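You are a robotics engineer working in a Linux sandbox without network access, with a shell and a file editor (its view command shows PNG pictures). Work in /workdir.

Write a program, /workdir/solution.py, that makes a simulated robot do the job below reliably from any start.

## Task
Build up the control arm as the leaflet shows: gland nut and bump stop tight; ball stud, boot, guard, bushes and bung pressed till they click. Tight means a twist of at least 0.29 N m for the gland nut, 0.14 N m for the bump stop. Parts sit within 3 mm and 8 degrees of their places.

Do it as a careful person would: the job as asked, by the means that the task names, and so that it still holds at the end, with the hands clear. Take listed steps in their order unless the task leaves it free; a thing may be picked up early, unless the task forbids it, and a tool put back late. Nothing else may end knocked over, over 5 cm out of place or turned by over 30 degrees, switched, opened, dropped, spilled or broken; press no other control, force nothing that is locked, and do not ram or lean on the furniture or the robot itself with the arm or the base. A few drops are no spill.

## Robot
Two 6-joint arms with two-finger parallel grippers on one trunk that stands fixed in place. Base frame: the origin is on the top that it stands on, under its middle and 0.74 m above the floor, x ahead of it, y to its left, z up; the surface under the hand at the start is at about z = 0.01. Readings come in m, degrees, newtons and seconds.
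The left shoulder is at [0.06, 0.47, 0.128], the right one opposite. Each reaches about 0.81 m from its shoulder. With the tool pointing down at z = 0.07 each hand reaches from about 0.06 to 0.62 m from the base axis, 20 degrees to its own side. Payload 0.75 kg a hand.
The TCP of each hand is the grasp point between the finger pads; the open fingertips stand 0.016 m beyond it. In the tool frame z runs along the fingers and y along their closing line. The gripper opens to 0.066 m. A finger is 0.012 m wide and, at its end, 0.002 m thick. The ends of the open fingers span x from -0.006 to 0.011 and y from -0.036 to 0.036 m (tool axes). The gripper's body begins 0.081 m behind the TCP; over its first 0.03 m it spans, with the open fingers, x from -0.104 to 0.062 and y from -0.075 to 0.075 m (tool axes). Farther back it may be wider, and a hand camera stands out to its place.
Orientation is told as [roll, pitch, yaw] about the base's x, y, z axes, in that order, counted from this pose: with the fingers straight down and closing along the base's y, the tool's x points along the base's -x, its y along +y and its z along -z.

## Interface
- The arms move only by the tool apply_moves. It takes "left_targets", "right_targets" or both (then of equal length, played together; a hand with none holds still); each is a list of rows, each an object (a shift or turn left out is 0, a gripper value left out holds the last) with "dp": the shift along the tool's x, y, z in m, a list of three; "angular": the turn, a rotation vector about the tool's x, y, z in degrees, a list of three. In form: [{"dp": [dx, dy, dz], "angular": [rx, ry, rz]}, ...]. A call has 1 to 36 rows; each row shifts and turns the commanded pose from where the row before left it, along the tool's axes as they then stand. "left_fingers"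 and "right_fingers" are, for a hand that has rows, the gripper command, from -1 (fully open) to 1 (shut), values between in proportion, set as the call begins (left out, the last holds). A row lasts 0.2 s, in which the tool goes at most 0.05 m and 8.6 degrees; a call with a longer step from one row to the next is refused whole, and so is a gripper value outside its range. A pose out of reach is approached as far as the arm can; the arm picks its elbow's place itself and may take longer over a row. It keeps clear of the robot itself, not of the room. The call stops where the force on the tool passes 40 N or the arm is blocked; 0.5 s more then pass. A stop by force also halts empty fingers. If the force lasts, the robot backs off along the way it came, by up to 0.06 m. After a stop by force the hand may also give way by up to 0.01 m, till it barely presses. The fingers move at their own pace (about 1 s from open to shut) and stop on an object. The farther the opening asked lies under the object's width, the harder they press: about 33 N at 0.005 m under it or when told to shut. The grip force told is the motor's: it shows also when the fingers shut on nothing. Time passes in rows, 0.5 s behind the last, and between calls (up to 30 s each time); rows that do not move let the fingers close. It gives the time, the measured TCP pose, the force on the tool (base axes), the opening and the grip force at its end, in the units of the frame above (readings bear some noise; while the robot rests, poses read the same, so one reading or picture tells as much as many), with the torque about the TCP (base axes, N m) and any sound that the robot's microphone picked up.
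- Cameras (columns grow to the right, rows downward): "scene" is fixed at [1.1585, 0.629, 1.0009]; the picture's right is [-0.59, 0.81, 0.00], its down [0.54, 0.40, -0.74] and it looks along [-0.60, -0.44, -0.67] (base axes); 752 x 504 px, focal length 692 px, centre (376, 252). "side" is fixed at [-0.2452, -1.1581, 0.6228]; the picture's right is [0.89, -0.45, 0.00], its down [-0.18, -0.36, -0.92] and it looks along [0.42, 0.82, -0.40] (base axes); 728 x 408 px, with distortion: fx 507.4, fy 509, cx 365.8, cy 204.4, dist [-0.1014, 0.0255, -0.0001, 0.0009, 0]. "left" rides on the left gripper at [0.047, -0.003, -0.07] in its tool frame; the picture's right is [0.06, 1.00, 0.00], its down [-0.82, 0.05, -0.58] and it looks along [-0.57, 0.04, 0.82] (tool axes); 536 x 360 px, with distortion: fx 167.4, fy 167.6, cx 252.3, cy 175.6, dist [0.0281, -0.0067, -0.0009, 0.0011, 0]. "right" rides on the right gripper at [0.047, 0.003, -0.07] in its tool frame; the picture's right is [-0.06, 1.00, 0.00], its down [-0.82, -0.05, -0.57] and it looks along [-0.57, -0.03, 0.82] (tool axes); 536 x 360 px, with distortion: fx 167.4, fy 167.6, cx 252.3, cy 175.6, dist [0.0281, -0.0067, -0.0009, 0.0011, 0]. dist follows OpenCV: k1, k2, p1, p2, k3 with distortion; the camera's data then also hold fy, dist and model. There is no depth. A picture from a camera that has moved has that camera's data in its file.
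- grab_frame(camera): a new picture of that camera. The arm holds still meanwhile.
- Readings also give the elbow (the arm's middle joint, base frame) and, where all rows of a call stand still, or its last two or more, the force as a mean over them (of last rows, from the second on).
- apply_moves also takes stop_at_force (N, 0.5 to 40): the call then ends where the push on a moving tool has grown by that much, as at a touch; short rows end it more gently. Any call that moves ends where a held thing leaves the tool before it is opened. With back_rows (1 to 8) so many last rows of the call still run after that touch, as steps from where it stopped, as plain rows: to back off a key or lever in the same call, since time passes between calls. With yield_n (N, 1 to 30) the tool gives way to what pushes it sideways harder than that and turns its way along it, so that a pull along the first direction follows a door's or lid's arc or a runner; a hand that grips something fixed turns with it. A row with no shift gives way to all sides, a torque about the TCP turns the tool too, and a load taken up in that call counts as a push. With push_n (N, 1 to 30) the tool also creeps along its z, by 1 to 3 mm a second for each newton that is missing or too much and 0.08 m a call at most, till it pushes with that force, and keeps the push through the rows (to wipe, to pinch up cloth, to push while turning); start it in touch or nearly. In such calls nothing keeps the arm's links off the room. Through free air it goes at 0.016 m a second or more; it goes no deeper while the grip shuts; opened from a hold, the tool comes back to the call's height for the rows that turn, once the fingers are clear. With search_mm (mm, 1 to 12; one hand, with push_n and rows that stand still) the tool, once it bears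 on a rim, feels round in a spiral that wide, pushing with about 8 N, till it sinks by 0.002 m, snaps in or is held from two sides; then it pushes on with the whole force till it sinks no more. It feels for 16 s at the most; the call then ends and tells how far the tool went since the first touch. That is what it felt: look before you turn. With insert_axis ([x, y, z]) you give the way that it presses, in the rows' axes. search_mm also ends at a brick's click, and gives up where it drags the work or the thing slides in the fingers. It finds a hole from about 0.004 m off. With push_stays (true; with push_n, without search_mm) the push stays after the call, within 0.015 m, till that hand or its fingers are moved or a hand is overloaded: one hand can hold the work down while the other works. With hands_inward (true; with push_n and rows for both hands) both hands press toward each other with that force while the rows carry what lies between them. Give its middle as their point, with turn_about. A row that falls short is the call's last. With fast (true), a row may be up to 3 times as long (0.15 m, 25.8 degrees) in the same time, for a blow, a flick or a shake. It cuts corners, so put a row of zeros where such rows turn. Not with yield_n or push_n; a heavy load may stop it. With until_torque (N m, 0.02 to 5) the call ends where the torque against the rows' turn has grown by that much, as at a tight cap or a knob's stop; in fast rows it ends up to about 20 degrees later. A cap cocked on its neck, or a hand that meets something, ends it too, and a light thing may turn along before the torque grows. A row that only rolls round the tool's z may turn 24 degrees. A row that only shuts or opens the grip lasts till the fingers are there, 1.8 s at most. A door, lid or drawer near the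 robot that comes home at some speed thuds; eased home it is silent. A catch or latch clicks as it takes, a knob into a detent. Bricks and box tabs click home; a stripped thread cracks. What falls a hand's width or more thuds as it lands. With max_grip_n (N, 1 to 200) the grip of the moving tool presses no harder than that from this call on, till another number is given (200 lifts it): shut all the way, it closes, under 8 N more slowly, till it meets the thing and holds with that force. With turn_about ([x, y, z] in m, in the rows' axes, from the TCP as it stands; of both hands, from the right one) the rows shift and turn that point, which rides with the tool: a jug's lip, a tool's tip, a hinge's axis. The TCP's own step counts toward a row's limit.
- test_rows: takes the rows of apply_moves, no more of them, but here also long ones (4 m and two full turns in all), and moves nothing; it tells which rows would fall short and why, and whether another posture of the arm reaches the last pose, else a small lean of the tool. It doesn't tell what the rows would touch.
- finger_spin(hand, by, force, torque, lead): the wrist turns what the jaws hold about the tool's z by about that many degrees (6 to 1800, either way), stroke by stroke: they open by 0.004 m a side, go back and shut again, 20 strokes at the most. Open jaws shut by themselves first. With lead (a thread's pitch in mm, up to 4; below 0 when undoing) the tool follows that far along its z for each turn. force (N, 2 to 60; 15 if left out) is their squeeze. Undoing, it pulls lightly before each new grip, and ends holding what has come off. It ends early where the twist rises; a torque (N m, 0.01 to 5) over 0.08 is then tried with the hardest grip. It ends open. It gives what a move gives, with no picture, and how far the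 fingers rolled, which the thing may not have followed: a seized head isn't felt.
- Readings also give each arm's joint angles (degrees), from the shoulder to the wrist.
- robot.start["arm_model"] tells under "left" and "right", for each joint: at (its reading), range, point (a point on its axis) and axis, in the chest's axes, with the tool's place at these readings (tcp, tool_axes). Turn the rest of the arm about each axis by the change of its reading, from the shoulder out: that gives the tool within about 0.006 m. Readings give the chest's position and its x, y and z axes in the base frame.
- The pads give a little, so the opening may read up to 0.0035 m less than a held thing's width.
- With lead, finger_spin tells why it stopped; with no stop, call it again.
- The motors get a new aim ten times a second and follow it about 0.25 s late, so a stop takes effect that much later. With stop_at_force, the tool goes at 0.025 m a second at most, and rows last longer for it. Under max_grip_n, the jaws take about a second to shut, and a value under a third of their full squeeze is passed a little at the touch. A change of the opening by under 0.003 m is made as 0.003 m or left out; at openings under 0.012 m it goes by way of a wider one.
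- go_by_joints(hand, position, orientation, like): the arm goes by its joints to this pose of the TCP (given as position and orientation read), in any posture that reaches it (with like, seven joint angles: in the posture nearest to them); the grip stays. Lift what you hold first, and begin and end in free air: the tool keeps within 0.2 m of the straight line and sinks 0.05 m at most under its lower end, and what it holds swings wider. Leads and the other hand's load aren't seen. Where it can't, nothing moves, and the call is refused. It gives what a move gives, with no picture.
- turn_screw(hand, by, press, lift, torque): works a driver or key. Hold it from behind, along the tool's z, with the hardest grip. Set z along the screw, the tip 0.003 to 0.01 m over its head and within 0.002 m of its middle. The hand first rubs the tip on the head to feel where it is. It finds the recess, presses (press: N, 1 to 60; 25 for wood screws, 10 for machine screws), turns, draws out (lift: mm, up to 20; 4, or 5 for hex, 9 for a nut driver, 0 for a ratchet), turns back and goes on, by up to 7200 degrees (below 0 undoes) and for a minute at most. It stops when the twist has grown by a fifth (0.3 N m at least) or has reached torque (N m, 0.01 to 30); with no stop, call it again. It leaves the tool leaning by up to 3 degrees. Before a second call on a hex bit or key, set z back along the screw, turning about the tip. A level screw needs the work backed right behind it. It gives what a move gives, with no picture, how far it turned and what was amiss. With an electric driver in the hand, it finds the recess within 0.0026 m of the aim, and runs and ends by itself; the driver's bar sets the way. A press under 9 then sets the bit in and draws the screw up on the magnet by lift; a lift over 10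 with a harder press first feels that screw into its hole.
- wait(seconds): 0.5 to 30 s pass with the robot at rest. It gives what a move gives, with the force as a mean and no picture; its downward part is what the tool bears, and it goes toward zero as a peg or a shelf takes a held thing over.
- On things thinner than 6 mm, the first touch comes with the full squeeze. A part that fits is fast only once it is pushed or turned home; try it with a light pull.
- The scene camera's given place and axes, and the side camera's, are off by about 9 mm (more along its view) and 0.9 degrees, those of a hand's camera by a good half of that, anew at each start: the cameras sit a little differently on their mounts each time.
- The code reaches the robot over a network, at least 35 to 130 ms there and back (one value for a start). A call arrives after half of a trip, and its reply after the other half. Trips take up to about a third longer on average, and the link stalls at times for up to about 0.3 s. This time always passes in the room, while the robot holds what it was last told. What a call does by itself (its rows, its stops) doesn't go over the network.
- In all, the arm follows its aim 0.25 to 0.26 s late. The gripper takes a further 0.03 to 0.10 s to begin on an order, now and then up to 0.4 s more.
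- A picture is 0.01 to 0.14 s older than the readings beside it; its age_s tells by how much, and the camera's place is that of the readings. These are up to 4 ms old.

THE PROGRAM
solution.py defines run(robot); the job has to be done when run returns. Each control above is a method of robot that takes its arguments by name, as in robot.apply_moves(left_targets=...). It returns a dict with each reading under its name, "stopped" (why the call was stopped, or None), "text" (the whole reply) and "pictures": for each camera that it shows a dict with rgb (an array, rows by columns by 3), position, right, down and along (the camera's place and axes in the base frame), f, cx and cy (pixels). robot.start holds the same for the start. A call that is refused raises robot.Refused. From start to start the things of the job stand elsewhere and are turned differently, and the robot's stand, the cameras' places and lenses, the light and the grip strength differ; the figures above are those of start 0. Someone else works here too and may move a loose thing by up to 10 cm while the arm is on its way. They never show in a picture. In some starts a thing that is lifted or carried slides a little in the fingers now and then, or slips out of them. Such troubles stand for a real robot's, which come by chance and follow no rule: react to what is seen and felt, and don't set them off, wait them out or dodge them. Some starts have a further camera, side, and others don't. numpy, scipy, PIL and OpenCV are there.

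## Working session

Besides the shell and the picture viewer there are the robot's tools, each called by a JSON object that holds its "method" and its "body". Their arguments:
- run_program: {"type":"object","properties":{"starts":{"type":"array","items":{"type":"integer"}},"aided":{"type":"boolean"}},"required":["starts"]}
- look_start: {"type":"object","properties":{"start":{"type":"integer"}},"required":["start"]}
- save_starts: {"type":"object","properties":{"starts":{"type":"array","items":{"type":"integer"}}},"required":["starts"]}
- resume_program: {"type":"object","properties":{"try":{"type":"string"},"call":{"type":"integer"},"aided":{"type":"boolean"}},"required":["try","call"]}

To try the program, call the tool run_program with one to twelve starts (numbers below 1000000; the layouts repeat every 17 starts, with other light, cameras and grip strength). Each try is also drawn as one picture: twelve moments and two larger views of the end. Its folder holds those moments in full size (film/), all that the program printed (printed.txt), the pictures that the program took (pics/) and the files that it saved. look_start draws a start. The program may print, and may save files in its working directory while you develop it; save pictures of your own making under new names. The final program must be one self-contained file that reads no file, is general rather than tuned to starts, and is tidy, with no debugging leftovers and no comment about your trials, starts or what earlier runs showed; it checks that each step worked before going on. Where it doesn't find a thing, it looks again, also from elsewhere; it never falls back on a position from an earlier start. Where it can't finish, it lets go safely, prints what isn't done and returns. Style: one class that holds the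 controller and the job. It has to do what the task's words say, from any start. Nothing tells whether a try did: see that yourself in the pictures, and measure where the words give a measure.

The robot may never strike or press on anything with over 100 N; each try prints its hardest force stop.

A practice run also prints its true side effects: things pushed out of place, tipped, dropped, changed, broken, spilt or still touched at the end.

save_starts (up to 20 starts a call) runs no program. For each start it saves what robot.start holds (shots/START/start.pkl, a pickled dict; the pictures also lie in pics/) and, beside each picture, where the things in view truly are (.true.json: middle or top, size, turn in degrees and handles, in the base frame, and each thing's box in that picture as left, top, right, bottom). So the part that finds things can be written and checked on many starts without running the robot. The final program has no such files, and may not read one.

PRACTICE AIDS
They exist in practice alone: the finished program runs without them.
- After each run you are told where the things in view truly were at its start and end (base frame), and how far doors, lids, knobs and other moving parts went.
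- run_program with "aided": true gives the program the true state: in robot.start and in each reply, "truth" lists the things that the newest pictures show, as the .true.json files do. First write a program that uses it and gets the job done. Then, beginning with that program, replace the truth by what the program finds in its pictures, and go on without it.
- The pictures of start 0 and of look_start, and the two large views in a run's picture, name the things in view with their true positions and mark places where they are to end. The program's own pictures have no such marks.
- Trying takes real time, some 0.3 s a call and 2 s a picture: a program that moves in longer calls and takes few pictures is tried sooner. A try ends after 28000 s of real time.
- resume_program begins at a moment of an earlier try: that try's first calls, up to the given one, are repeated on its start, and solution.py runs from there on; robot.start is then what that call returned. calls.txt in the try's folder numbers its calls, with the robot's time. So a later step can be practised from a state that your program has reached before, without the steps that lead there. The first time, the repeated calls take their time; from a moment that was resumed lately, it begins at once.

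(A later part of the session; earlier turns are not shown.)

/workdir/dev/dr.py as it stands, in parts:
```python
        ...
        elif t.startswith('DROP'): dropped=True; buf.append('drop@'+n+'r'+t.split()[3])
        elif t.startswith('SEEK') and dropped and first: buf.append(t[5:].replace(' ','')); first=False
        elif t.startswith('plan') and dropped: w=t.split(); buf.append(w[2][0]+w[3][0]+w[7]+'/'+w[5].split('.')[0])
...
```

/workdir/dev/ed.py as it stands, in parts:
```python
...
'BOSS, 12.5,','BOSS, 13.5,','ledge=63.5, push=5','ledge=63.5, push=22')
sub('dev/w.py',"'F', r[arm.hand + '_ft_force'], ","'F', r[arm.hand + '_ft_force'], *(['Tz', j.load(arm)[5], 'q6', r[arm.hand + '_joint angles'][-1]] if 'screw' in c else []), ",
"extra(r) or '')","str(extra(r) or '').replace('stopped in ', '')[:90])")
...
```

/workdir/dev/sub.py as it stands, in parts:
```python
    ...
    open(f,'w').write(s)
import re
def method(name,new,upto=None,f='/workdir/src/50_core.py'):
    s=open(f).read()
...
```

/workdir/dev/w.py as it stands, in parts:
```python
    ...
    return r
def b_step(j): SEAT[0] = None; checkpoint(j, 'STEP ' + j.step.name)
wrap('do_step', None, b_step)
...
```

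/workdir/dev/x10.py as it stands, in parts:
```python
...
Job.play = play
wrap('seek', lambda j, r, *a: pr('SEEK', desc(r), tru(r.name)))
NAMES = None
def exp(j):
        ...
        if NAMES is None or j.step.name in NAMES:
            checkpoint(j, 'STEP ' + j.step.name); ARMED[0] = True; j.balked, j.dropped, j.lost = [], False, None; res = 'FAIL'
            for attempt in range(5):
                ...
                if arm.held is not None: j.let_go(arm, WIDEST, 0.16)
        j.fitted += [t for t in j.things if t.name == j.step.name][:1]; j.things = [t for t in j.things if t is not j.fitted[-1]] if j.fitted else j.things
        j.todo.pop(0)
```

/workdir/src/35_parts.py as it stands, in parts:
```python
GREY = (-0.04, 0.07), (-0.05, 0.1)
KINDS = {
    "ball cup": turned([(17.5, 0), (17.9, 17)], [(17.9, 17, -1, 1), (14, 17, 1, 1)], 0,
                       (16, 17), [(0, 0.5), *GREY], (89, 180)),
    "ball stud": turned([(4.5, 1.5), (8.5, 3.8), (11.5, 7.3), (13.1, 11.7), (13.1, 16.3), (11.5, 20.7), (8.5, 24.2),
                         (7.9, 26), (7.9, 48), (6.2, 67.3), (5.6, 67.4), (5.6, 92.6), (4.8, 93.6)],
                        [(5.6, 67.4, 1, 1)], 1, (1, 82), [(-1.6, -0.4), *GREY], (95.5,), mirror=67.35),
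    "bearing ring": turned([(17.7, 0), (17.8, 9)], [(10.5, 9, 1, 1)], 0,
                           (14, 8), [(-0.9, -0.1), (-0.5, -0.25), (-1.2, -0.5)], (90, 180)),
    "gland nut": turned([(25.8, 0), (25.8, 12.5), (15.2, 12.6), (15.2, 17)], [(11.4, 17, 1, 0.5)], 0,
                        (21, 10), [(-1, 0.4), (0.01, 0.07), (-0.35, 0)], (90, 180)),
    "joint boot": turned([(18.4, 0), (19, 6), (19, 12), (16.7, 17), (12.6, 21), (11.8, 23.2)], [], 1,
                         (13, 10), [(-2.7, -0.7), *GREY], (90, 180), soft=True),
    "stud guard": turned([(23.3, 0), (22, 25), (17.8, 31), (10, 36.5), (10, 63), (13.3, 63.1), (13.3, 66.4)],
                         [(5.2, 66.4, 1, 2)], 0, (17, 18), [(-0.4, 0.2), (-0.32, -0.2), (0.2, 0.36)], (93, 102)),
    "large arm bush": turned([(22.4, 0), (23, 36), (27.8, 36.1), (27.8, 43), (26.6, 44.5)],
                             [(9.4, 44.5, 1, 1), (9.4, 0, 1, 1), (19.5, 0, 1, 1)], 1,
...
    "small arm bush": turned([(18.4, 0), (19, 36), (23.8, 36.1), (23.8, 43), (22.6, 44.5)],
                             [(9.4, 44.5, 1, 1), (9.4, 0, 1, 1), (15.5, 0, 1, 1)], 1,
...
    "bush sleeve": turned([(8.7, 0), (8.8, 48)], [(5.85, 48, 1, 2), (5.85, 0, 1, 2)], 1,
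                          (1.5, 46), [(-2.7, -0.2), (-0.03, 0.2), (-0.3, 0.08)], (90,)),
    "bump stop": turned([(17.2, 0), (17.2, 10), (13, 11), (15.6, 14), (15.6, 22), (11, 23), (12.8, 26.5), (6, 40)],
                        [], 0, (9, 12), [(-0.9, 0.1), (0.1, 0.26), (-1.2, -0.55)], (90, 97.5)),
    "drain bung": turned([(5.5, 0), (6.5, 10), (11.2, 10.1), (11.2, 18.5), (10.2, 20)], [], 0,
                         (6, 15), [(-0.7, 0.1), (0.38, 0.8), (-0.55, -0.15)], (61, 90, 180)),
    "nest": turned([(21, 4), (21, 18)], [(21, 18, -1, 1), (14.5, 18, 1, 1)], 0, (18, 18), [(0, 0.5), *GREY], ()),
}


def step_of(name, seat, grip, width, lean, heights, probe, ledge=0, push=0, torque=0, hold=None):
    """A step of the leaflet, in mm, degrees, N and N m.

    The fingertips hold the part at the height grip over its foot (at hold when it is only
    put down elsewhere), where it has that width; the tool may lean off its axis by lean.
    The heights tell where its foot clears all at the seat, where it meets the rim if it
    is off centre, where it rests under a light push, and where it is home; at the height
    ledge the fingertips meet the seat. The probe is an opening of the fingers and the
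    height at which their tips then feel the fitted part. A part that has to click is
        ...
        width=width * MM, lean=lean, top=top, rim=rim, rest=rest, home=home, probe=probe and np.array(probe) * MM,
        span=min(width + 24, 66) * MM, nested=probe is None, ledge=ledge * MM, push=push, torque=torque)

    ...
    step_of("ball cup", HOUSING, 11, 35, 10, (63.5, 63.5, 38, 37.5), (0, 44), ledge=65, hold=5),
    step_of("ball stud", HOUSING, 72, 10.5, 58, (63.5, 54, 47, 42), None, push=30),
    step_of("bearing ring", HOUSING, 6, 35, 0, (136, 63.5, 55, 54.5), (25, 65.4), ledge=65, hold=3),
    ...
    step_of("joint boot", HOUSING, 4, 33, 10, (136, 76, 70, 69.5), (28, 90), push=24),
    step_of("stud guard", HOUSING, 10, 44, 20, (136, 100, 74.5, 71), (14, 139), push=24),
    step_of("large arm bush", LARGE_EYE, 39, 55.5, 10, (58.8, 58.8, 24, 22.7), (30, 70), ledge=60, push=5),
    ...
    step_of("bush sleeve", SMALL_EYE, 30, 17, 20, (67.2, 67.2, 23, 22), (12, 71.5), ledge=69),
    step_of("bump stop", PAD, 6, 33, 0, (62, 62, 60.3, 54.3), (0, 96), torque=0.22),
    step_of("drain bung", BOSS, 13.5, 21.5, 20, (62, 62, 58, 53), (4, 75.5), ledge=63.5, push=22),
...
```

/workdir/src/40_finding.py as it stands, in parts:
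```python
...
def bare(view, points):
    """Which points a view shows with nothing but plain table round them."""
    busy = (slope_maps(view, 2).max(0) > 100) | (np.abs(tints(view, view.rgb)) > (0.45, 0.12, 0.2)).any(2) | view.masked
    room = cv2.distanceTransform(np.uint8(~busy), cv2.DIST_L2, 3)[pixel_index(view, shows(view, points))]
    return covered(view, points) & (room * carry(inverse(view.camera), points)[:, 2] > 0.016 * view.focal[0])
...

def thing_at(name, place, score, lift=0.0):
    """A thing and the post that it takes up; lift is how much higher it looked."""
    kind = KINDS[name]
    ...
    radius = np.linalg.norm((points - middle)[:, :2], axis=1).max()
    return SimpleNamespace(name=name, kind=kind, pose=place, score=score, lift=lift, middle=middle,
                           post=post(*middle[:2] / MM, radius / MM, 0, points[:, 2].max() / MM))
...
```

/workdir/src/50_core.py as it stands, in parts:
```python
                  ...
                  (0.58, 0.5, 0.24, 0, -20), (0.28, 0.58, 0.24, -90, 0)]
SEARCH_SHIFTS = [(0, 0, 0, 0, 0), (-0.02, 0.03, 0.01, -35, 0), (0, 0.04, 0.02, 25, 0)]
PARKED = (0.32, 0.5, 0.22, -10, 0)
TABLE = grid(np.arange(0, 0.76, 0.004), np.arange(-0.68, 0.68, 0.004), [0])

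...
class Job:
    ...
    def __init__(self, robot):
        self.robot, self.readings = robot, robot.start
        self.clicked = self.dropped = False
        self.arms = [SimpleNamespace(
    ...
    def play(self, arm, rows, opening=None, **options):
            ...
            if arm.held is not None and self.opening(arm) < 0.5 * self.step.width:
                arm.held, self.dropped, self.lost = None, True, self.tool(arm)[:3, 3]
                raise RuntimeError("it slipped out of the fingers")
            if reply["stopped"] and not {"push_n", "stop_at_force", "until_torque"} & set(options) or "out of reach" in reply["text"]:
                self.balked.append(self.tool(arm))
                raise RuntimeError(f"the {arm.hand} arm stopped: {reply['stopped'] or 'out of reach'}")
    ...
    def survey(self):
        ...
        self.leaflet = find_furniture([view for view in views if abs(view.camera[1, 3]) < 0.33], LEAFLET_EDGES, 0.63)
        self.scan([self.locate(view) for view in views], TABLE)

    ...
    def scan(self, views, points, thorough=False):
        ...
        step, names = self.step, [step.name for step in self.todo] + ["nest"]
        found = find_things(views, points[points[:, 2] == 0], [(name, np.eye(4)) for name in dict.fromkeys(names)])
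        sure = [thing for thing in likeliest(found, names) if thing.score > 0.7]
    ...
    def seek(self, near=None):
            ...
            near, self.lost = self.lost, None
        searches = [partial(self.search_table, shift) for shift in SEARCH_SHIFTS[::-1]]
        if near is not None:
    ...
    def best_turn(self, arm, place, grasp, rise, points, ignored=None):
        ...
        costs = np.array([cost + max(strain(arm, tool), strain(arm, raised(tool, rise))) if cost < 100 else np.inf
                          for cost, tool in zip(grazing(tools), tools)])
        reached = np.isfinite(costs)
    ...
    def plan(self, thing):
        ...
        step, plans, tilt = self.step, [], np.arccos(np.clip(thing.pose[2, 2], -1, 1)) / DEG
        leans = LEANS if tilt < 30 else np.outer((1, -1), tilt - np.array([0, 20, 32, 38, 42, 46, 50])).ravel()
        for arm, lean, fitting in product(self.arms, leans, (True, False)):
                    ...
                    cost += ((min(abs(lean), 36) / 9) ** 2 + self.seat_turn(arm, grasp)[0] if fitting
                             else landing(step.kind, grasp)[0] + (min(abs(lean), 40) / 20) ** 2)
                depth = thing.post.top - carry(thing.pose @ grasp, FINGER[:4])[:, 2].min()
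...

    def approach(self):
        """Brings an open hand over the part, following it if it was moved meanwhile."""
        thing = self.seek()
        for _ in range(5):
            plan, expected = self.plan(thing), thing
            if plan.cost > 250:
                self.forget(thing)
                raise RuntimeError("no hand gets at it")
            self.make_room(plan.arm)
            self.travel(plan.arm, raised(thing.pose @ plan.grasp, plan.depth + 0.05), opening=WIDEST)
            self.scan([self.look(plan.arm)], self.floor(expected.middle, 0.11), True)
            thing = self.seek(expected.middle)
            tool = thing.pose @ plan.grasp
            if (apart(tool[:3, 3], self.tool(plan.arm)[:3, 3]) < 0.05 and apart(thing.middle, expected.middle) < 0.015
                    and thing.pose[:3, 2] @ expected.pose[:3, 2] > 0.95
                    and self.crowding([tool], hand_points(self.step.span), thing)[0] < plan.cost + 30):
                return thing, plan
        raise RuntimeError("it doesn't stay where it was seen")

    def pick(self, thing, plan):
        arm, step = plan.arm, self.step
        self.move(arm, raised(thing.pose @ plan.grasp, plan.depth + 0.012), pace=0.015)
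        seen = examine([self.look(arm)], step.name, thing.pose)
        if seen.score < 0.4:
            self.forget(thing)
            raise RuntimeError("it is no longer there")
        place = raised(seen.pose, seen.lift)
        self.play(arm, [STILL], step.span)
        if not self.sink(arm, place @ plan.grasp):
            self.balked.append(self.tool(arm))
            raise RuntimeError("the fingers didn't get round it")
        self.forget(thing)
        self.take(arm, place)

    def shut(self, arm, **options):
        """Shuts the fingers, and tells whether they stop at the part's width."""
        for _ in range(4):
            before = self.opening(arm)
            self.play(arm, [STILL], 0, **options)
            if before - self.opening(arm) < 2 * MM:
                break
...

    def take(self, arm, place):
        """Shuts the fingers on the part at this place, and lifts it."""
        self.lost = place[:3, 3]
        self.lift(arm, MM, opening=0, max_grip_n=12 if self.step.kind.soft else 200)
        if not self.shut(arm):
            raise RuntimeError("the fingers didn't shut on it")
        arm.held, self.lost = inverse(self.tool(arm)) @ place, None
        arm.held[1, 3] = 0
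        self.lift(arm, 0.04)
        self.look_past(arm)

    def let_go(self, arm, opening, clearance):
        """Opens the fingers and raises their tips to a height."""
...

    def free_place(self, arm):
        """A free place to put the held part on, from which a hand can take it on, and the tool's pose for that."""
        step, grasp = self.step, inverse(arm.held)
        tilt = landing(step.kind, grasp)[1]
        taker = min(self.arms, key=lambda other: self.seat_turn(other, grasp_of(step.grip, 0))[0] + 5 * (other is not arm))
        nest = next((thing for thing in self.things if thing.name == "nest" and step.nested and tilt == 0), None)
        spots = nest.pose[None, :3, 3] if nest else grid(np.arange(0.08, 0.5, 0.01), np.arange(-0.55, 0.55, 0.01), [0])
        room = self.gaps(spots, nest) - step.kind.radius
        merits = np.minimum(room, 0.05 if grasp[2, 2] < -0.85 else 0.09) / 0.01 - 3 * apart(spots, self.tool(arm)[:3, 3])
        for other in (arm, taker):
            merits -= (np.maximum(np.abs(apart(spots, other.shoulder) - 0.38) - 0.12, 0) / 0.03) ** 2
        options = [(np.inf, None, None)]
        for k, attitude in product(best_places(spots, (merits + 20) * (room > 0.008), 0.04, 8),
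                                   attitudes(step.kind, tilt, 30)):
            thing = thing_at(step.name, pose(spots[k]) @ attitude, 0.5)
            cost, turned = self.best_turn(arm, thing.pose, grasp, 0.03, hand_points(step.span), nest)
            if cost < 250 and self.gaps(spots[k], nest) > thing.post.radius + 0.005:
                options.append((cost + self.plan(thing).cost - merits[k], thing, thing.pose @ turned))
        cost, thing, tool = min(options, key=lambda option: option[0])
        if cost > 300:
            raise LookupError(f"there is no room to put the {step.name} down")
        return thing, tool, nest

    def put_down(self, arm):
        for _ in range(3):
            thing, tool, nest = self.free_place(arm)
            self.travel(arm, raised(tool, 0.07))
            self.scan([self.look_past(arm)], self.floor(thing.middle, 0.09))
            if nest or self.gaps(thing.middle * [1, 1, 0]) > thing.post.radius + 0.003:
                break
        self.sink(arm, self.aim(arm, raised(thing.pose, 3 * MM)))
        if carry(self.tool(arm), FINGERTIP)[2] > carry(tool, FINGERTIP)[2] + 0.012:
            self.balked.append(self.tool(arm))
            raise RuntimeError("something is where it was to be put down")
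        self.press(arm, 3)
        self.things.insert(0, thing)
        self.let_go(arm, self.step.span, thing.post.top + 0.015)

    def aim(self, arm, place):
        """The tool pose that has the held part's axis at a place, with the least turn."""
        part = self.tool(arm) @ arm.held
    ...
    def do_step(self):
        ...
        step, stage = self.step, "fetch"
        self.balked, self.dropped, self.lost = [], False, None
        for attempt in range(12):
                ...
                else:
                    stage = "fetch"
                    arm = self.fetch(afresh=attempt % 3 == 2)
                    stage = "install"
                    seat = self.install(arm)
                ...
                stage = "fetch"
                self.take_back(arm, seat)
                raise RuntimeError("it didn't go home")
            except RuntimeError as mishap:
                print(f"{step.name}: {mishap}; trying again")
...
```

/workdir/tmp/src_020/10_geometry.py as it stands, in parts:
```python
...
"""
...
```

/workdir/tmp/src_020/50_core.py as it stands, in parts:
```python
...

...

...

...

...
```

```bash
cd /workdir; cp -r src tmp/src_025; cd dev; python3 - <<'E'
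from sub import *
s=open('/workdir/src/35_parts.py').read()
a=s.index('GREY ='); b=s.index('def step_of')
s=s[:a]+'''GREY = (-0.04, 0.07), (-0.05, 0.1)
KINDS = {
    "ball cup": turned([(17.5, 0), (17.9, 17)], [(17.9, 17, -1, 1), (14, 17, 1, 1), (17.5, 0, -1, 1)], 0,
                       (16, 17), [(0, 0.5), *GREY], (90, 180)),
    "ball stud": turned([(4.5, 1.5), (8.5, 3.8), (11.5, 7.3), (13.1, 11.7), (13.1, 16.3), (11.5, 20.7), (8.5, 24.2),
                         (7.9, 26), (7.9, 48), (6.2, 67.3), (5.6, 67.4), (5.6, 92.6), (4.8, 93.6)],
                        [(5.6, 67.4, 1, 1)], 1, (1, 82), [(-1.6, -0.4), *GREY], (95.5,), mirror=67.35),
    "bearing ring": turned([(17.7, 0), (17.8, 9)], [(10.5, 9, 1, 1), (15, 0, 1, 1)], 0,
                           [(14, 8), (16.5, 1)], [(-1.2, 0), (-0.5, -0.22), (-1.2, -0.5)], (90, 180)),
    "gland nut": turned([(25.8, 0), (25.8, 12.5), (15.2, 12.6), (15.2, 17)], [(11.4, 17, 1, 0.5), (21.7, 0, 1, 1)], 0,
                        (21, 10), [(-1, 0.4), (0.01, 0.07), (-0.35, 0)], (90, 180)),
    "joint boot": turned([(18.4, 0), (19, 6), (19, 12), (16.7, 17), (12.6, 21), (11.8, 23.2)], [(16, 0, 1, 1)], 1,
                         [(13, 10), (17, 3)], [(-2.7, -0.7), *GREY], (90, 180), soft=True),
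    "stud guard": turned([(23.3, 0), (22, 25), (17.8, 31), (10, 36.5), (10, 63), (13.3, 63.1), (13.3, 66.4)],
                         [(5.2, 66.4, 1, 2)], 0, (17, 18), [(-0.4, 0.3), (-0.32, -0.2), (0.16, 0.36)], (103,)),
    "large arm bush": turned([(22.4, 0), (23, 36), (27.8, 36.1), (27.8, 43), (26.6, 44.5)],
                             [(9.4, 44.5, 1, 1), (9.4, 0, 1, 1), (19.5, 0, 1, 1)], 1,
                             [(22, 41), (14, 0)], [(-1.8, -0.6), *GREY], (82, 180)),
    "small arm bush": turned([(18.4, 0), (19, 36), (23.8, 36.1), (23.8, 43), (22.6, 44.5)],
                             [(9.4, 44.5, 1, 1), (9.4, 0, 1, 1), (15.5, 0, 1, 1)], 1,
                             [(19, 41), (12, 0)], [(-1.8, -0.6), *GREY], (82, 180)),
    "bush sleeve": turned([(8.7, 0), (8.8, 48)], [(5.85, 48, 1, 2)], 1,
                          (1.5, 46), [(-2.7, -0.2), (-0.03, 0.2), (-0.3, 0.08)], (90,)),
    "bump stop": turned([(17.2, 0), (17.2, 10), (13, 11), (15.6, 14), (15.6, 22), (11, 23), (12.8, 26.5), (6, 40)],
                        [], 0, (9, 12), [(-0.9, 0.1), (0.1, 0.26), (-1.2, -0.55)], (96,)),
    "drain bung": turned([(6, 0), (6.5, 10), (11.2, 10.1), (11.2, 18.5), (10.2, 20)], [(6, 0, 0, 1)], 0,
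                         (6, 15), [(-0.7, 0.1), (0.38, 0.8), (-0.55, -0.15)], (62, 90, 180)),
    "nest": turned([(21, 4), (21, 18)], [(21, 18, -1, 1), (14.5, 18, 1, 1)], 0, (18, 18), [(0, 0.5), *GREY], ()),
}
# These catch the light in another way when they lie on their side.
LYING = {
    "ball cup": turned([(17.5, 0), (17.9, 17)], [(17.9, 17, 1, 1), (14, 17, 0, 1), (17.5, 0, 1, 1)], 0,
                       (6, 8), [(-0.3, 0.5), *GREY], ()),
    "bush sleeve": turned([(8.7, 0), (8.8, 48)], [(5.85, 48, 1, 1), (5.85, 0, 1, 1)], 0,
                          (3, 24), [(-1.2, 0.6), (-0.03, 0.2), (-0.3, 0.08)], ()),
}


'''+s[b:]
s=s.replace(' nested=probe is None,','').replace('None, push=30)','None, push=30, hold=50)')
open('/workdir/src/35_parts.py','w').write(s)

func('40_finding.py','examine','''
def looks_of(name, place):
    return LYING[name] if name in LYING and abs(place[2, 2]) < 0.7 else KINDS[name]


def fit_part(view, kind, place, doubt, shift):
    reach = 2 + shift * MM * view.focal[0] / np.linalg.norm((view.camera - place)[:3, 3])
    return fit_outline(view, inverse(view.camera) @ place, partial(turned_outline, kind), doubt, reach)


def examine(views, name, place, shift=3):
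    """Fits a kind within some mm of a place in each view, and scores how well it is borne out.
    The thing's evidence counts the edges that were found against those that are missing."""
    kind, places, weights, scores, evidence = looks_of(name, place), [place], [1e-9], [0.0], 0.0
    middle = carry(place, Z_AXIS * kind.height / 2)
    swing = 0.01 if abs(place[2, 2]) > 0.99 else 2 * shift
    doubt = spread([shift, shift, 0.7], [0.2, 0.2, swing], inverse(place) @ pose(middle))
    for view in views:
        if covered(view, middle):
            fit = fit_part(view, kind, place, doubt, shift)
            places.append(view.camera @ fit.pose)
            weights.append((fit.seen / np.linalg.norm(view.camera[:3, 3] - middle)) ** 2)
            scores.append(fit.support * tint_match(view, kind, places[-1]) * min(0.4 + fit.seen, 1))
            evidence += fit.count * (1 - 0.6 / max(fit.support, 1e-6))
    seen = places[np.argmax(np.multiply(weights, scores))]
    thing = thing_at(name, level(seen, place), np.average(scores, weights=weights))
    thing.lift, thing.evidence = seen[2, 3] - place[2, 3], evidence
    return thing


def study(views, name, rest):
    """Examines a thing that may lean on something, after fitting it to all the views at once."""
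    kind, place = looks_of(name, rest), rest
    about = pose(Z_AXIS * kind.height / 2)
    prior, jitter = np.linalg.inv(spread(5, [8, 8, 0.1], about)), spread(1.5, 3, about)
    for shift in (4, 2):
        doubt = spread(shift, [2 * shift, 2 * shift, 0.1], about)
        knowledge, pull = prior.copy(), prior @ twist_of(inverse(place) @ rest)
        for view in views:
            if covered(view, (rest @ about)[:3, 3]):
                fit = fit_part(view, kind, place, doubt, shift)
                share = fit.support * np.linalg.inv(np.eye(6) + fit.knowledge @ jitter)
                twist = twist_of(inverse(place) @ view.camera @ fit.pose)
                knowledge += share @ fit.knowledge
                pull += share @ (fit.knowledge + np.linalg.inv(doubt)) @ twist
        place = place @ nudge(np.linalg.solve(knowledge, pull))
    resting = examine(views, name, level(place @ about, rest @ about) @ inverse(about), 1.5)
    leaning = examine(views, name, place, 1.5)
    propped = place[:3, 2] @ resting.pose[:3, 2] < 0.99 and leaning.middle[2] > resting.middle[2] + MM
    return leaning if propped and leaning.evidence > resting.evidence + 3 * len(views) else resting


def find_things(views, points, wanted, count):
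    """The likeliest places, among points, of things that are each given by name and attitudes."""
    middles = points + 6 * MM * Z_AXIS
    points = points[np.any([covered(view, middles) for view in views], 0)
                    & ~np.any([bare(view, middles) for view in views], 0)]
    if not len(points):
        return []
    numbers = np.unique(np.floor(points / 0.06), axis=0, return_inverse=True)[1].ravel()
    tiles = [numbers == number for number in np.unique(numbers)]
    merits = np.array([[covered(view, points[tile]).mean() / np.linalg.norm(view.camera[:3, 3] - points[tile].mean(0))
                        for tile in tiles] for view in views])
    sums = [np.zeros((len(ways), 2, len(points))) for _, ways in wanted]
    for view, chosen in zip(views, (merits > 0) & (merits >= np.sort(merits, 0)[-4:][0])):
        maps = slope_maps(view, 2)
        for tile, ((name, ways), totals) in product(compress(tiles, chosen), zip(wanted, sums)):
            eye = view.camera[:3, 3] - points[tile].mean(0)
            for way, total in zip(ways, totals):
                edges = turned_outline(looks_of(name, way), carry(inverse(way), eye))[::2]
                total[:, tile] += rate_places(view, maps, edges, shifted(way, points[tile]))
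    found = []
    for (name, ways), totals in zip(wanted, sums):
        ratings = totals[:, 0] / (totals[:, 1] + 0.3)
        found += [examine(views, name, pose(points[k]) @ ways[ratings[:, k].argmax()])
                  for k in best_places(points, ratings.max(0), 0.025, count, 0.3)]
    return found
''','find_things')
sub('src/40_finding.py','''def thing_at(name, place, score, lift=0.0):
    """A thing and the post that it takes up; lift is how much higher it looked."""''','''def thing_at(name, place, score):
    """A thing and the post that it takes up."""''',' lift=lift,','',
'''    The thing's evidence counts the edges that were found against those that are missing."""''','''    The thing's lift is how much higher it looked; its evidence sets the edges that were
    found against those that are missing."""''',
'''    busy = (slope_maps(view, 2).max(0) > 100) | (np.abs(tints(view, view.rgb)) > (0.45, 0.12, 0.2)).any(2) | view.masked
''','''    tinted = (np.abs(tints(view, view.rgb)) > (0.45, 0.12, 0.2)).any(2) & (view.relief == 0)
    busy = (slope_maps(view, 2).max(0) > 100) | tinted | view.masked
''','with nothing but plain table round them','with nothing but plain ground round them')

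method('scan','''
    def scan(self, views, points):
        """Brings the list of standing things up to date, as far as the views show these points."""
        names = [step.name for step in self.todo[self.lost is not None:]] + ["nest"]
        found = find_things(views, points[points[:, 2] == 0], [(name, [np.eye(4)]) for name in dict.fromkeys(names)], 8)
        unseen = [thing for thing in self.things if apart(points, thing.middle).min() > 0.004 or not any(
            covered(view, thing.pose[:3, 3]) and in_sight(view, shows(view, corners_of(thing.post))).mean() > 0.7
            for view in views)]
        self.things = likeliest(unseen + [thing for thing in found if thing.score > 0.45], names)

    def standing(self, near):
        """The step's part that stands nearest to a place, if one is known."""
        return min((thing for thing in self.things if thing.name == self.step.name),
                   key=lambda thing: apart(thing.middle, near), default=None)

    def forget(self, thing):
        self.things = [other for other in self.things if gap_to(other.post, thing.middle * [1, 1, 0]) > 0]

    def nearest_arm(self, point):
        """The arm nearest to a point, with the other out of its way, and the point's bearing from it."""
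        arm = min(self.arms, key=lambda arm: apart(arm.shoulder, point))
        self.make_room(arm)
        return arm, np.arctan2(*(point - arm.shoulder)[1::-1]) / DEG

    def look_round(self, centre):
        """Views from above a place, and the points that they are to show."""
        arm, bearing = self.nearest_arm(centre)
        distance = max(apart(centre, arm.shoulder), 0.25)
        x, y, _ = carry(on_table(*arm.shoulder[:2], bearing * DEG), distance * X_AXIS)
        return (self.visit(arm, [tool_pose((x, y, 0.22), bearing + yaw) for yaw in (-120, -40, 40, 120)]),
                self.floor(centre, 0.25))

    def look_over(self, shift):
        """Views of the whole table, and the points that they are to show."""
        stations = np.add(GAUGE_STATIONS[1:3] + TABLE_STATIONS + REAR_STATIONS, shift)
        stations[:, 2] = np.maximum(stations[:, 2], 0.2)
        return [view for arm in self.arms for view in self.tour(arm, stations)], self.floor(TABLE[0], np.inf)

    def inspect(self, centre):
        """Looks at a place aslant from all round; gives the part as it lies there, if it does."""
        step, (arm, bearing) = self.step, self.nearest_arm(centre)
        lowest, tools = 0.032 + max(step.kind.height, 2 * step.kind.radius), []
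        choices = grid((0, 0.03, 0.06, 0.1), (-30, -15, 0, 15, 30), (0.4, 0.6, 0.8))
        for yaw in (-135, -45, 45, 135):
            options = [tool_pose((*centre[:2], lowest + rise), bearing + yaw + swing)
                       @ pose(X_AXIS * (slant * (lowest + rise + 0.06) - 0.047)) for rise, swing, slant in choices]
            costs = (np.abs(choices - (0, 0, 0.8)) @ (100, 0.1, 20) + [strain(arm, tool) for tool in options]
                     + 3 * self.crowding(options, hand_points(WIDEST)))
            tools += [options[costs.argmin()]] * bool(costs.min() < 30)
        if not tools:
            return None
        views = self.visit(arm, tools)
        self.scan(views, self.floor(centre, 0.15))
        wanted = [(step.name, ways) for tilt in (0, *step.kind.tilts)
                  for ways in np.array_split(attitudes(step.kind, tilt, 12), 6) if len(ways)]
        things = [study(views, step.name, thing.pose)
                  for thing in find_things(views, self.open_floor(self.floor(centre, 0.035)), wanted, 1)]
        return max((thing for thing in things if thing.score > 0.55), key=lambda thing: thing.evidence, default=None)

    def open_floor(self, points):
        """Those of the points on which no thing is surely known to stand."""
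        for thing in self.things:
            if thing.score > 0.7:
                points = points[gap_to(thing.post, points) > 0.005]
        return points

    def recover(self):
        """Finds a lost part, however it lies: where it was, round there, or anywhere else."""
        step, leads = self.step, [self.lost]
        searches = [partial(self.look_round, self.lost)] + [partial(self.look_over, shift) for shift in SEARCH_SHIFTS]
        wanted = [(step.name, attitudes(step.kind, tilt, 15)) for tilt in (0, *step.kind.tilts)]
        while leads or searches:
            if leads:
                thing = self.inspect(leads.pop(0))
                if thing:
                    self.forget(thing)
                    self.lost = thing.middle
                    return thing
            else:
                views, points = searches.pop(0)()
                self.scan(views, points)
                found = likeliest(find_things(views, self.open_floor(points), wanted, 12), [step.name] * 5)
                leads = [thing.middle for thing in found if thing.score > 0.4]
        raise LookupError(f"the {step.name} wasn't found")
''','search_table')
method('tour','''
    def visit(self, arm, tools):
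        """Takes a picture at each of the tool's poses."""
        views = []
        for tool in tools:
            self.travel(arm, tool, opening=WIDEST)
            views.append(self.look(arm))
        return views

    def tour(self, arm, stations):
        self.make_room(arm)
        return self.visit(arm, [station_pose(arm, station) for station in stations])
''')
method('approach','''
    def approach(self):
        """Brings an open hand over the part, following it if it was moved meanwhile."""
        near = carry(self.fixture, self.step.seat)
        for _ in range(5):
            if self.lost is None and not self.standing(near):
                self.scan(*self.look_round(near))
                self.lost = None if self.standing(near) else near
            thing = self.standing(near) if self.lost is None else self.recover()
            plan, near = self.plan(thing), thing.middle
            if plan.cost > 250:
                self.doubt(thing, "no hand gets at it")
            self.make_room(plan.arm)
            self.travel(plan.arm, raised(thing.pose @ plan.grasp, plan.depth + 0.05), opening=WIDEST)
            if self.lost is not None:
                return thing, plan
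            self.scan([self.look(plan.arm)], self.floor(near, 0.11))
            thing = self.standing(near)
            if thing and apart(thing.middle, near) < 0.015 and plan.cost + 30 > self.crowding(
                    [thing.pose @ plan.grasp], hand_points(self.step.span), thing)[0]:
                return thing, plan
        raise RuntimeError("it doesn't stay where it was seen")

    def doubt(self, thing, reason):
        """Gives up an attempt, so that the next begins with a close look at the part."""
        self.forget(thing)
        self.lost = thing.middle
        raise RuntimeError(reason)

    def pick(self, thing, plan):
        arm, step = plan.arm, self.step
        self.move(arm, raised(thing.pose @ plan.grasp, plan.depth + 0.012), pace=0.015)
        seen = examine([self.look(arm)], step.name, thing.pose)
        if seen.score < 0.4 and (self.lost is None or thing.score < 0.65):
            self.doubt(thing, "it is no longer there")
        place = raised(seen.pose, seen.lift) if seen.score >= 0.4 else thing.pose
        self.play(arm, [STILL], step.span)
        if not self.sink(arm, place @ plan.grasp):
            self.balked.append(self.tool(arm))
            self.doubt(thing, "the fingers didn't get round it")
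        self.forget(thing)
        if not self.take(arm, place):
            self.doubt(thing, "the fingers didn't shut on it")
''','pick')
method('take','''
    def take(self, arm, place):
        """Shuts the fingers on the part at this place and lifts it; tells whether they met it."""
        self.lift(arm, MM, opening=0, max_grip_n=12 if self.step.kind.soft else 200)
        if not self.shut(arm):
            return False
        arm.held = inverse(self.tool(arm)) @ place
        arm.held[1, 3] = 0
        self.lift(arm, 0.04)
        self.look_past(arm)
        return True
''')
method('free_place','''
    def free_place(self, arm):
        """A free place to put the held part on, from which a hand can take it on, and the tool's pose for that."""
        step, grasp = self.step, inverse(arm.held)
        tilt = landing(step.kind, grasp)[1]
        taker = min(self.arms, key=lambda other: self.seat_turn(other, grasp_of(step.grip, 0))[0] + 5 * (other is not arm))
        spots = grid(np.arange(0.08, 0.5, 0.01), np.arange(-0.55, 0.55, 0.01), [0])
        room = self.gaps(spots) - step.kind.radius
        merits = np.minimum(room, 0.05 if grasp[2, 2] < -0.85 else 0.09) / 0.01 - 3 * apart(spots, self.tool(arm)[:3, 3])
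        for other in (arm, taker if tilt < step.lean + 45 else arm):
            merits -= (np.maximum(np.abs(apart(spots, other.shoulder) - 0.38) - 0.12, 0) / 0.03) ** 2
        options = [(np.inf, None, None)]
        for k, attitude in product(best_places(spots, (merits + 20) * (room > 0.008), 0.04, 8),
                                   attitudes(step.kind, tilt, 30)):
            thing = thing_at(step.name, pose(spots[k]) @ attitude, 0.5)
            cost, turned = self.best_turn(arm, thing.pose, grasp, 0.03, hand_points(step.span))
            if cost - merits[k] < min(option[0] for option in options) and self.gaps(spots[k]) > thing.post.radius + 0.005:
                options.append((cost + self.plan(thing).cost - merits[k], thing, thing.pose @ turned))
        cost, thing, tool = min(options, key=lambda option: option[0])
        if cost > 300:
            raise LookupError(f"there is no room to put the {step.name} down")
        return thing, tool

    def put_down(self, arm):
        for _ in range(3):
            thing, tool = self.free_place(arm)
            self.travel(arm, raised(tool, 0.07))
            self.scan([self.look_past(arm)], self.floor(thing.middle, 0.09))
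            if self.gaps(thing.middle * [1, 1, 0]) > thing.post.radius + 0.003:
                break
        self.sink(arm, self.aim(arm, raised(thing.pose, 3 * MM)))
        if carry(self.tool(arm), FINGERTIP)[2] > carry(tool, FINGERTIP)[2] + 0.012:
            self.balked.append(self.tool(arm))
            raise RuntimeError("something is where it was to be put down")
        self.press(arm, 3)
        if self.lost is None and thing.pose[2, 2] > 0.99:
            self.things.append(thing)
        else:
            self.lost = thing.middle
        self.let_go(arm, self.step.span, thing.post.top + 0.015)
''','put_down')
sub('src/50_core.py','self.clicked = self.dropped = False','self.clicked = False',
'arm.held, self.dropped, self.lost = None, True, self.tool(arm)[:3, 3]','arm.held, self.lost = None, self.tool(arm)[:3, 3]',
'self.balked, self.dropped, self.lost = [], False, None','self.balked, self.lost = [], None',
'''            if reply["stopped"] and not {"push_n", "stop_at_force", "until_torque"} & set(options) or "out of reach" in reply["text"]:
''','''            short = max(map(float, re.findall(r"short by ([\\d.]+) m", reply["text"])), default=0)
            if short > 0.006 or reply["stopped"] and not {"push_n", "stop_at_force", "until_torque"} & set(options):
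''',
'SEARCH_SHIFTS = [','REAR_STATIONS = [(0.12, 0.17, 0.24, -150, 0), (0, 0.2, 0.24, -180, 0), (0.26, 0.62, 0.24, 150, 0)]\nSEARCH_SHIFTS = [',
'TABLE = grid(np.arange(0, 0.76','TABLE = grid(np.arange(-0.16, 0.76','self.scan([self.locate(view) for view in views], TABLE)','self.scan([self.locate(view) for view in views], TABLE[TABLE[:, 0] > 0])',
'zip(grazing(tools), tools)','zip(grazing(tools, self.step.span), tools)','landing(step.kind, grasp)','landing(step, grasp)')
sub('src/10_geometry.py','from functools','import re\nfrom functools')
func('45_planning.py','grazing','''
def grazing(tools, opening):
    """The cost of having the hand so near the table, and its fingers so uneven."""
    body, tips = ((tools[:, 2, :3] @ points.T).min(1) + tools[:, 2, 3]
                  for points in (HAND_BODY, np.vstack(both_fingers(FINGER[:4], opening))))
    return crowding(body - 2 * MM) + 50 * np.maximum(-tips / MM, 0) + (tools[:, 2, 1] / 0.08) ** 2


def landing(step, grasp):
    """The cost of the most upright tilt at which a part can be put down in a grasp, and that tilt."""
    return min((20 + tilt / 3 + grazing(attitudes(step.kind, tilt, 360)[0] @ YAWS @ grasp, step.span).min(), tilt)
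               for tilt in (0, *step.kind.tilts))
''','landing')
sub('dev/x10.py',"wrap('seek', lambda j, r, *a: pr('SEEK', desc(r), tru(r.name)))\n","","j.balked, j.dropped, j.lost = [], False, None","j.balked, j.lost = [], None",
"j.fitted += [t for t in j.things if t.name == j.step.name][:1]; j.things = [t for t in j.things if t is not j.fitted[-1]] if j.fitted else j.things",
"t = LAST[0] if LAST and LAST[0].name == j.step.name else j.standing(np.zeros(3)); LAST.clear()\n        if t: j.fitted.append(t); j.forget(t)",
"NAMES = None","NAMES = None; LAST = []\nwrap('free_place', lambda j, r, arm: LAST.__setitem__(slice(None), [r[0]]))\nwrap('recover', lambda j, r: LAST.__setitem__(slice(None), [r]))",'range(5)','range(4)')
sub('dev/w.py','def b_step','''STUDIED = []
_study = study
def study(*a):
    r = _study(*a); STUDIED.append(r); return r
def a_inspect(j, r, c):
    pr('INSPECT', (c[:2] * 1e3).round(), r and desc(r), tru(j.step.name), *['%.0f/%.0f:%.2f/%.0f' % (np.arccos(np.clip(t.pose[2, 2], -1, 1)) / DEG, np.arctan2(t.pose[1, 2], t.pose[0, 2]) / DEG, t.score, t.evidence) for t in sorted(STUDIED, key=lambda t: -t.evidence)[:5]]); STUDIED.clear()
    P.log.append(dict(name='inspect', n=P.n, centre=c, things=list(j.things)))
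wrap('inspect', a_inspect)
def b_step''')
E
cat t_plan.py | head -30; python3 - <<'E'
from rv import *
for st in STEPS:
    k=st.kind; out=[]
    for tilt in k.tilts:
        A=attitudes(k,tilt,360)[0]
        for lean in tilt-np.array([0,20,32,38,42,46,50]):
            hold=st.hold if abs(lean)<115 else min(st.hold+.007,k.height-.003)
            c=min((grazing(A@YAWS@grasp_of(hold,s*lean),st.span).min()+landing(st,grasp_of(hold,s*lean))[0],landing(st,grasp_of(hold,s*lean))[1]) for s in (1,-1))
            out.append('%d:%d>%d'%(lean,c[0],c[1]))
        out.append('|')
    print(st.name,*out)
E
```

```text
from lib import *
from util import start
from layouts import things
import data
FX={r[1]%17:data.CAMS[r,'left'][1] for r in data.RUNS}
for s in sorted(FX):
    j=Job(SimpleNamespace(start=start(s))); j.fixture=FX[s]; T=things(s)
    for t in T:
        if t['name']=='leaflet': j.leaflet=on_table(*t['centre'][:2],(t['yaw']+90)*DEG)
        elif t['name'] in KINDS: j.things.append(thing_at(t['name'],on_table(*t['centre'][:2]),1))
    j.things.append(thing_at('nest',j.fixture@pose((.0425,.2755,0)),1)); o=''; t0=time.time()
    while j.todo:
        c=[t for t in j.things if t.name==j.step.name]
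        if c:
            t=c[0]
            for k in range(3):
                p=j.plan(t); o+=f" {t.name.split()[-1][:4]}:{p.arm.hand[0]}{np.arccos(-p.grasp[2,2])/DEG:.0f}/{p.cost:.0f}"; j.things=[x for x in j.things if x is not t]
                if p.fitting: break
                p.arm.held=inverse(p.grasp); t,g,_=j.free_place(p.arm); p.arm.held=None; pl=t.pose; j.things.append(t); o+=f'>({pl[0,3]:.2f},{pl[1,3]:.2f})'
        st=j.todo.pop(0); j.fitted.append(thing_at(st.name,raised(j.fixture@pose(st.seat),st.home),1))
    print(s,j.fixture[:2,3].round(2),o,round(time.time()-t0))
ball cup 90:50>90 70:50>90 58:50>90 52:50>90 48:22>0 44:23>0 40:22>0 | 180:80>180 160:80>180 148:80>180 142:52>90 138:52>90 134:52>90 130:53>90 |
ball stud 95:51>95 75:22>0 63:20>0 57:20>0 53:20>0 49:21>0 45:38>0 |
bearing ring 90:50>90 70:50>90 58:50>90 52:50>90 48:23>0 44:23>0 40:22>0 | 180:80>180 160:80>180 148:80>180 142:52>90 138:53>90 134:53>90 130:87>90 |
gland nut 90:50>90 70:50>90 58:50>90 52:50>90 48:22>0 44:21>0 40:21>0 | 180:80>180 160:80>180 148:52>90 142:50>90 138:51>90 134:51>90 130:52>90 |
joint boot 90:50>90 70:50>90 58:50>90 52:50>90 48:22>0 44:23>0 40:22>0 | 180:80>180 160:80>180 148:80>180 142:51>90 138:51>90 134:51>90 130:51>90 |
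stud guard 103:54>103 83:54>103 71:54>103 65:54>103 61:54>103 57:54>103 53:54>103 |
large arm bush 82:47>82 62:20>0 50:20>0 44:20>0 40:20>0 36:20>0 32:20>0 | 180:80>180 160:80>180 148:80>180 142:50>82 138:51>82 134:83>180 130:86>82 |
small arm bush 82:47>82 62:20>0 50:20>0 44:20>0 40:20>0 36:20>0 32:20>0 | 180:80>180 160:80>180 148:80>180 142:80>180 138:52>82 134:83>180 130:87>82 |
bush sleeve 90:50>90 70:50>90 58:20>0 52:20>0 48:20>0 44:21>0 40:47>0 |
bush sleeve 90:50>90 70:50>90 58:20>0 52:20>0 48:20>0 44:21>0 40:47>0 |
bump stop 96:52>96 76:52>96 64:52>96 58:52>96 54:52>96 50:27>0 46:54>96 |
drain bung 62:40>62 42:20>0 30:20>0 24:20>0 20:20>0 16:20>0 12:22>0 | 90:40>62 70:40>62 58:40>62 52:21>0 48:22>0 44:22>0 40:22>0 | 180:80>180 160:80>180 148:80>180 142:80>180 138:54>90 134:76>90 130:88>90 |
```

```bash
cd /workdir/dev; python3 - <<'E'
from sub import *
sub('src/35_parts.py','(14, 139), push=24)','(14, 139), push=24, hold=19)','torque=0.22)','torque=0.22, hold=15)')
sub('src/50_core.py','[0, 20, 32, 38, 42, 46, 50]','[0, 20, 32, 38, 41, 44, 47, 50]',
'''                stage = "fetch"
                self.take_back(arm, seat)
''','''                self.take_back(arm, seat)
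                stage, self.lost = "fetch", seat[:3, 3]
''')
sub('dev/t_plan.py','t,g,_=','t,g=')
E
python3 t_plan.py | cut -c1-260; python3 - <<'E'
from rv import *
from util import start
j=Job(SimpleNamespace(start=start(0)))
for st in REAR_STATIONS:
    for sh in SEARCH_SHIFTS:
        T=station_pose(j.arms[0],np.add(st,sh)); print(round(strain(j.arms[0],T),1),j.gaps(carry(T,hand_points(WIDEST))).min().round(3),(arm_joints(j.arms[0].shoulder,T)/DEG).round())
E
```

```text
0 [ 0.37 -0.11]  cup:l0/0 stud:l20/6 ring:l0/1 nut:l10/21>(0.18,0.08) nut:lnan/1 boot:l0/1 guar:l0/1 bush:r0/0 bush:r0/0 slee:r0/0 slee:r0/0 stop:r0/1 bung:r0/0 7
1 [ 0.37 -0.01]  cup:l0/0 stud:l0/0 ring:l0/0 nut:l0/1 boot:l10/1 guar:l0/0 bush:r0/0 bush:r0/0 slee:r0/0 slee:r0/1 stop:r0/20>(0.19,-0.01) stop:lnan/0 bung:r10/1 5
2 [0.32 0.04]  cup:l0/0 stud:l0/0 ring:l0/1 nut:l0/0 boot:l10/1 guar:l0/0 bush:r0/0 bush:r20/22>(0.28,-0.23) bush:r0/0 slee:r10/1 slee:r0/0 stop:r0/20>(0.14,-0.02) stop:l0/0 bung:r0/0 5
4 [ 0.37 -0.01]  cup:l10/3 stud:l0/1 ring:l0/0 nut:l0/0 boot:l0/0 guar:l0/1 bush:r20/22>(0.18,-0.12) bush:r0/0 bush:r0/0 slee:r0/0 slee:r0/0 stop:r0/20>(0.19,-0.01) stop:lnan/0 bung:r0/0 6
5 [0.32 0.04]  cup:l0/2 stud:l0/0 ring:l0/0 nut:l0/0 boot:l0/0 guar:l0/0 bush:r0/0 bush:r0/0 slee:r0/0 slee:r0/0 stop:r0/20>(0.14,-0.02) stop:l0/0 bung:r0/0 5
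6 [ 0.27 -0.11]  cup:l0/0 stud:r10/3 ring:lnan/0 nut:l0/0 boot:l10/5 guar:l0/0 bush:r0/0 bush:r0/0 slee:r10/1 slee:r0/0 stop:r0/0 bung:r0/1 4
8 [ 0.37 -0.11]  cup:lnan/1 stud:l0/0 ring:l0/1 nut:l0/1 boot:l10/2 guar:l0/1 bush:r0/0 bush:r10/1 slee:r0/0 slee:r0/0 stop:r0/0 bung:r0/0 4
9 [0.37 0.1 ]  cup:l10/2 stud:l0/0 ring:l0/1 nut:l0/0 boot:l0/2 guar:l0/0 bush:r10/2 bush:r10/1 slee:r10/2 slee:r30/25>(0.20,0.01) slee:lnan/1 stop:r0/20>(0.19,-0.01) stop:lnan/0 bung:r10/6 7
10 [ 0.27 -0.06]  cup:l0/0 stud:lnan/0 ring:l0/0 nut:l0/3 boot:l0/1 guar:l0/0 bush:r0/0 bush:r0/0 slee:r0/0 slee:r0/0 stop:r0/0 bung:r0/0 4
11 [ 0.27 -0.11]  cup:l0/0 stud:l10/1 ring:l0/0 nut:l0/4 boot:l0/1 guar:l0/0 bush:r0/2 bush:r10/1 slee:r0/0 slee:r0/0 stop:r0/0 bung:r0/0 4
12 [ 0.37 -0.11]  cup:l10/2 stud:l10/1 ring:l0/1 nut:l0/1 boot:l20/23>(0.40,0.47) boot:l0/1 guar:l10/1 bush:r0/0 bush:r10/1 slee:r0/0 slee:r0/0 stop:r0/0 bung:r0/1 6
14 [ 0.32 -0.06]  cup:l0/1 stud:l0/0 ring:l0/2 nut:l0/0 boot:l0/0 guar:l0/0 bush:r0/0 bush:r0/1 slee:r0/0 slee:r0/0 stop:r0/1 bung:r0/0 4
16 [ 0.37 -0.11]  cup:l10/2 stud:l0/1 ring:lnan/1 nut:l0/1 boot:l0/1 guar:l0/1 bush:r10/2 bush:r0/0 slee:r0/0 slee:r0/0 stop:r0/0 bung:r10/1 4
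0.6 0.079 [-79. -10.  99.   0.  91.  71.]
1.3 0.116 [-82. -16. 103.   0.  93. 103.]
0.3 0.116 [-77. -17. 102.   0.  95.  48.]
0.7 0.09 [-102.  -16.  104.    0.   91.   78.]
1.4 0.111 [-108.  -20.  106.    0.   94.  107.]
0.3 0.106 [-105.  -23.  107.    0.   96.   50.]
1.6 0.118 [  37.  -21.  109.    0.   92. -113.]
0.6 0.121 [ 45. -20. 106.   0.  94. -70.]
2.1 0.141 [  44.  -15.  100.    0.   95. -131.]/workdir/dev/t_plan.py:17: RuntimeWarning: invalid value encountered in arccos
  p=j.plan(t); o+=f" {t.name.split()[-1][:4]}:{p.arm.hand[0]}{np.arccos(-p.grasp[2,2])/DEG:.0f}/{p.cost:.0f}"; j.things=[x for x in j.things if x is not t]
```

```bash
cd /workdir/dev; python3 - <<'E'
from sub import *
sub('dev/dr.py',"elif t.startswith('SEEK') and dropped and first: buf.append(t[5:].replace(' ','')); first=False",
"""elif t.startswith('INSPECT'):
            m=re.match(r'INSPECT \\[.*?\\] (\\S+) (\\[.*\\])',t); tr=eval(m[2]); g=re.match(r'\\w+\\(([-\\d.]+),([-\\d.]+)(,tilt(\\d+))?',m[1])
            if not g: buf.append('none')
            else:
                d,tt=min([(((c[0]-float(g[1]))**2+(c[1]-float(g[2]))**2)**.5,tt) for c,tt in tr] or [(9,-1)]); e=int(g[4] or 0)
                buf.append(('T%d'%e if abs(e-tt)<7 else 'WRONG@%s(%d,true%d)'%(n,e,tt)) if d<.012 else 'GHOST@'+n+m[1])""")
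E
python3 build.py w.py+x10.py
```

```text
(no output)
```

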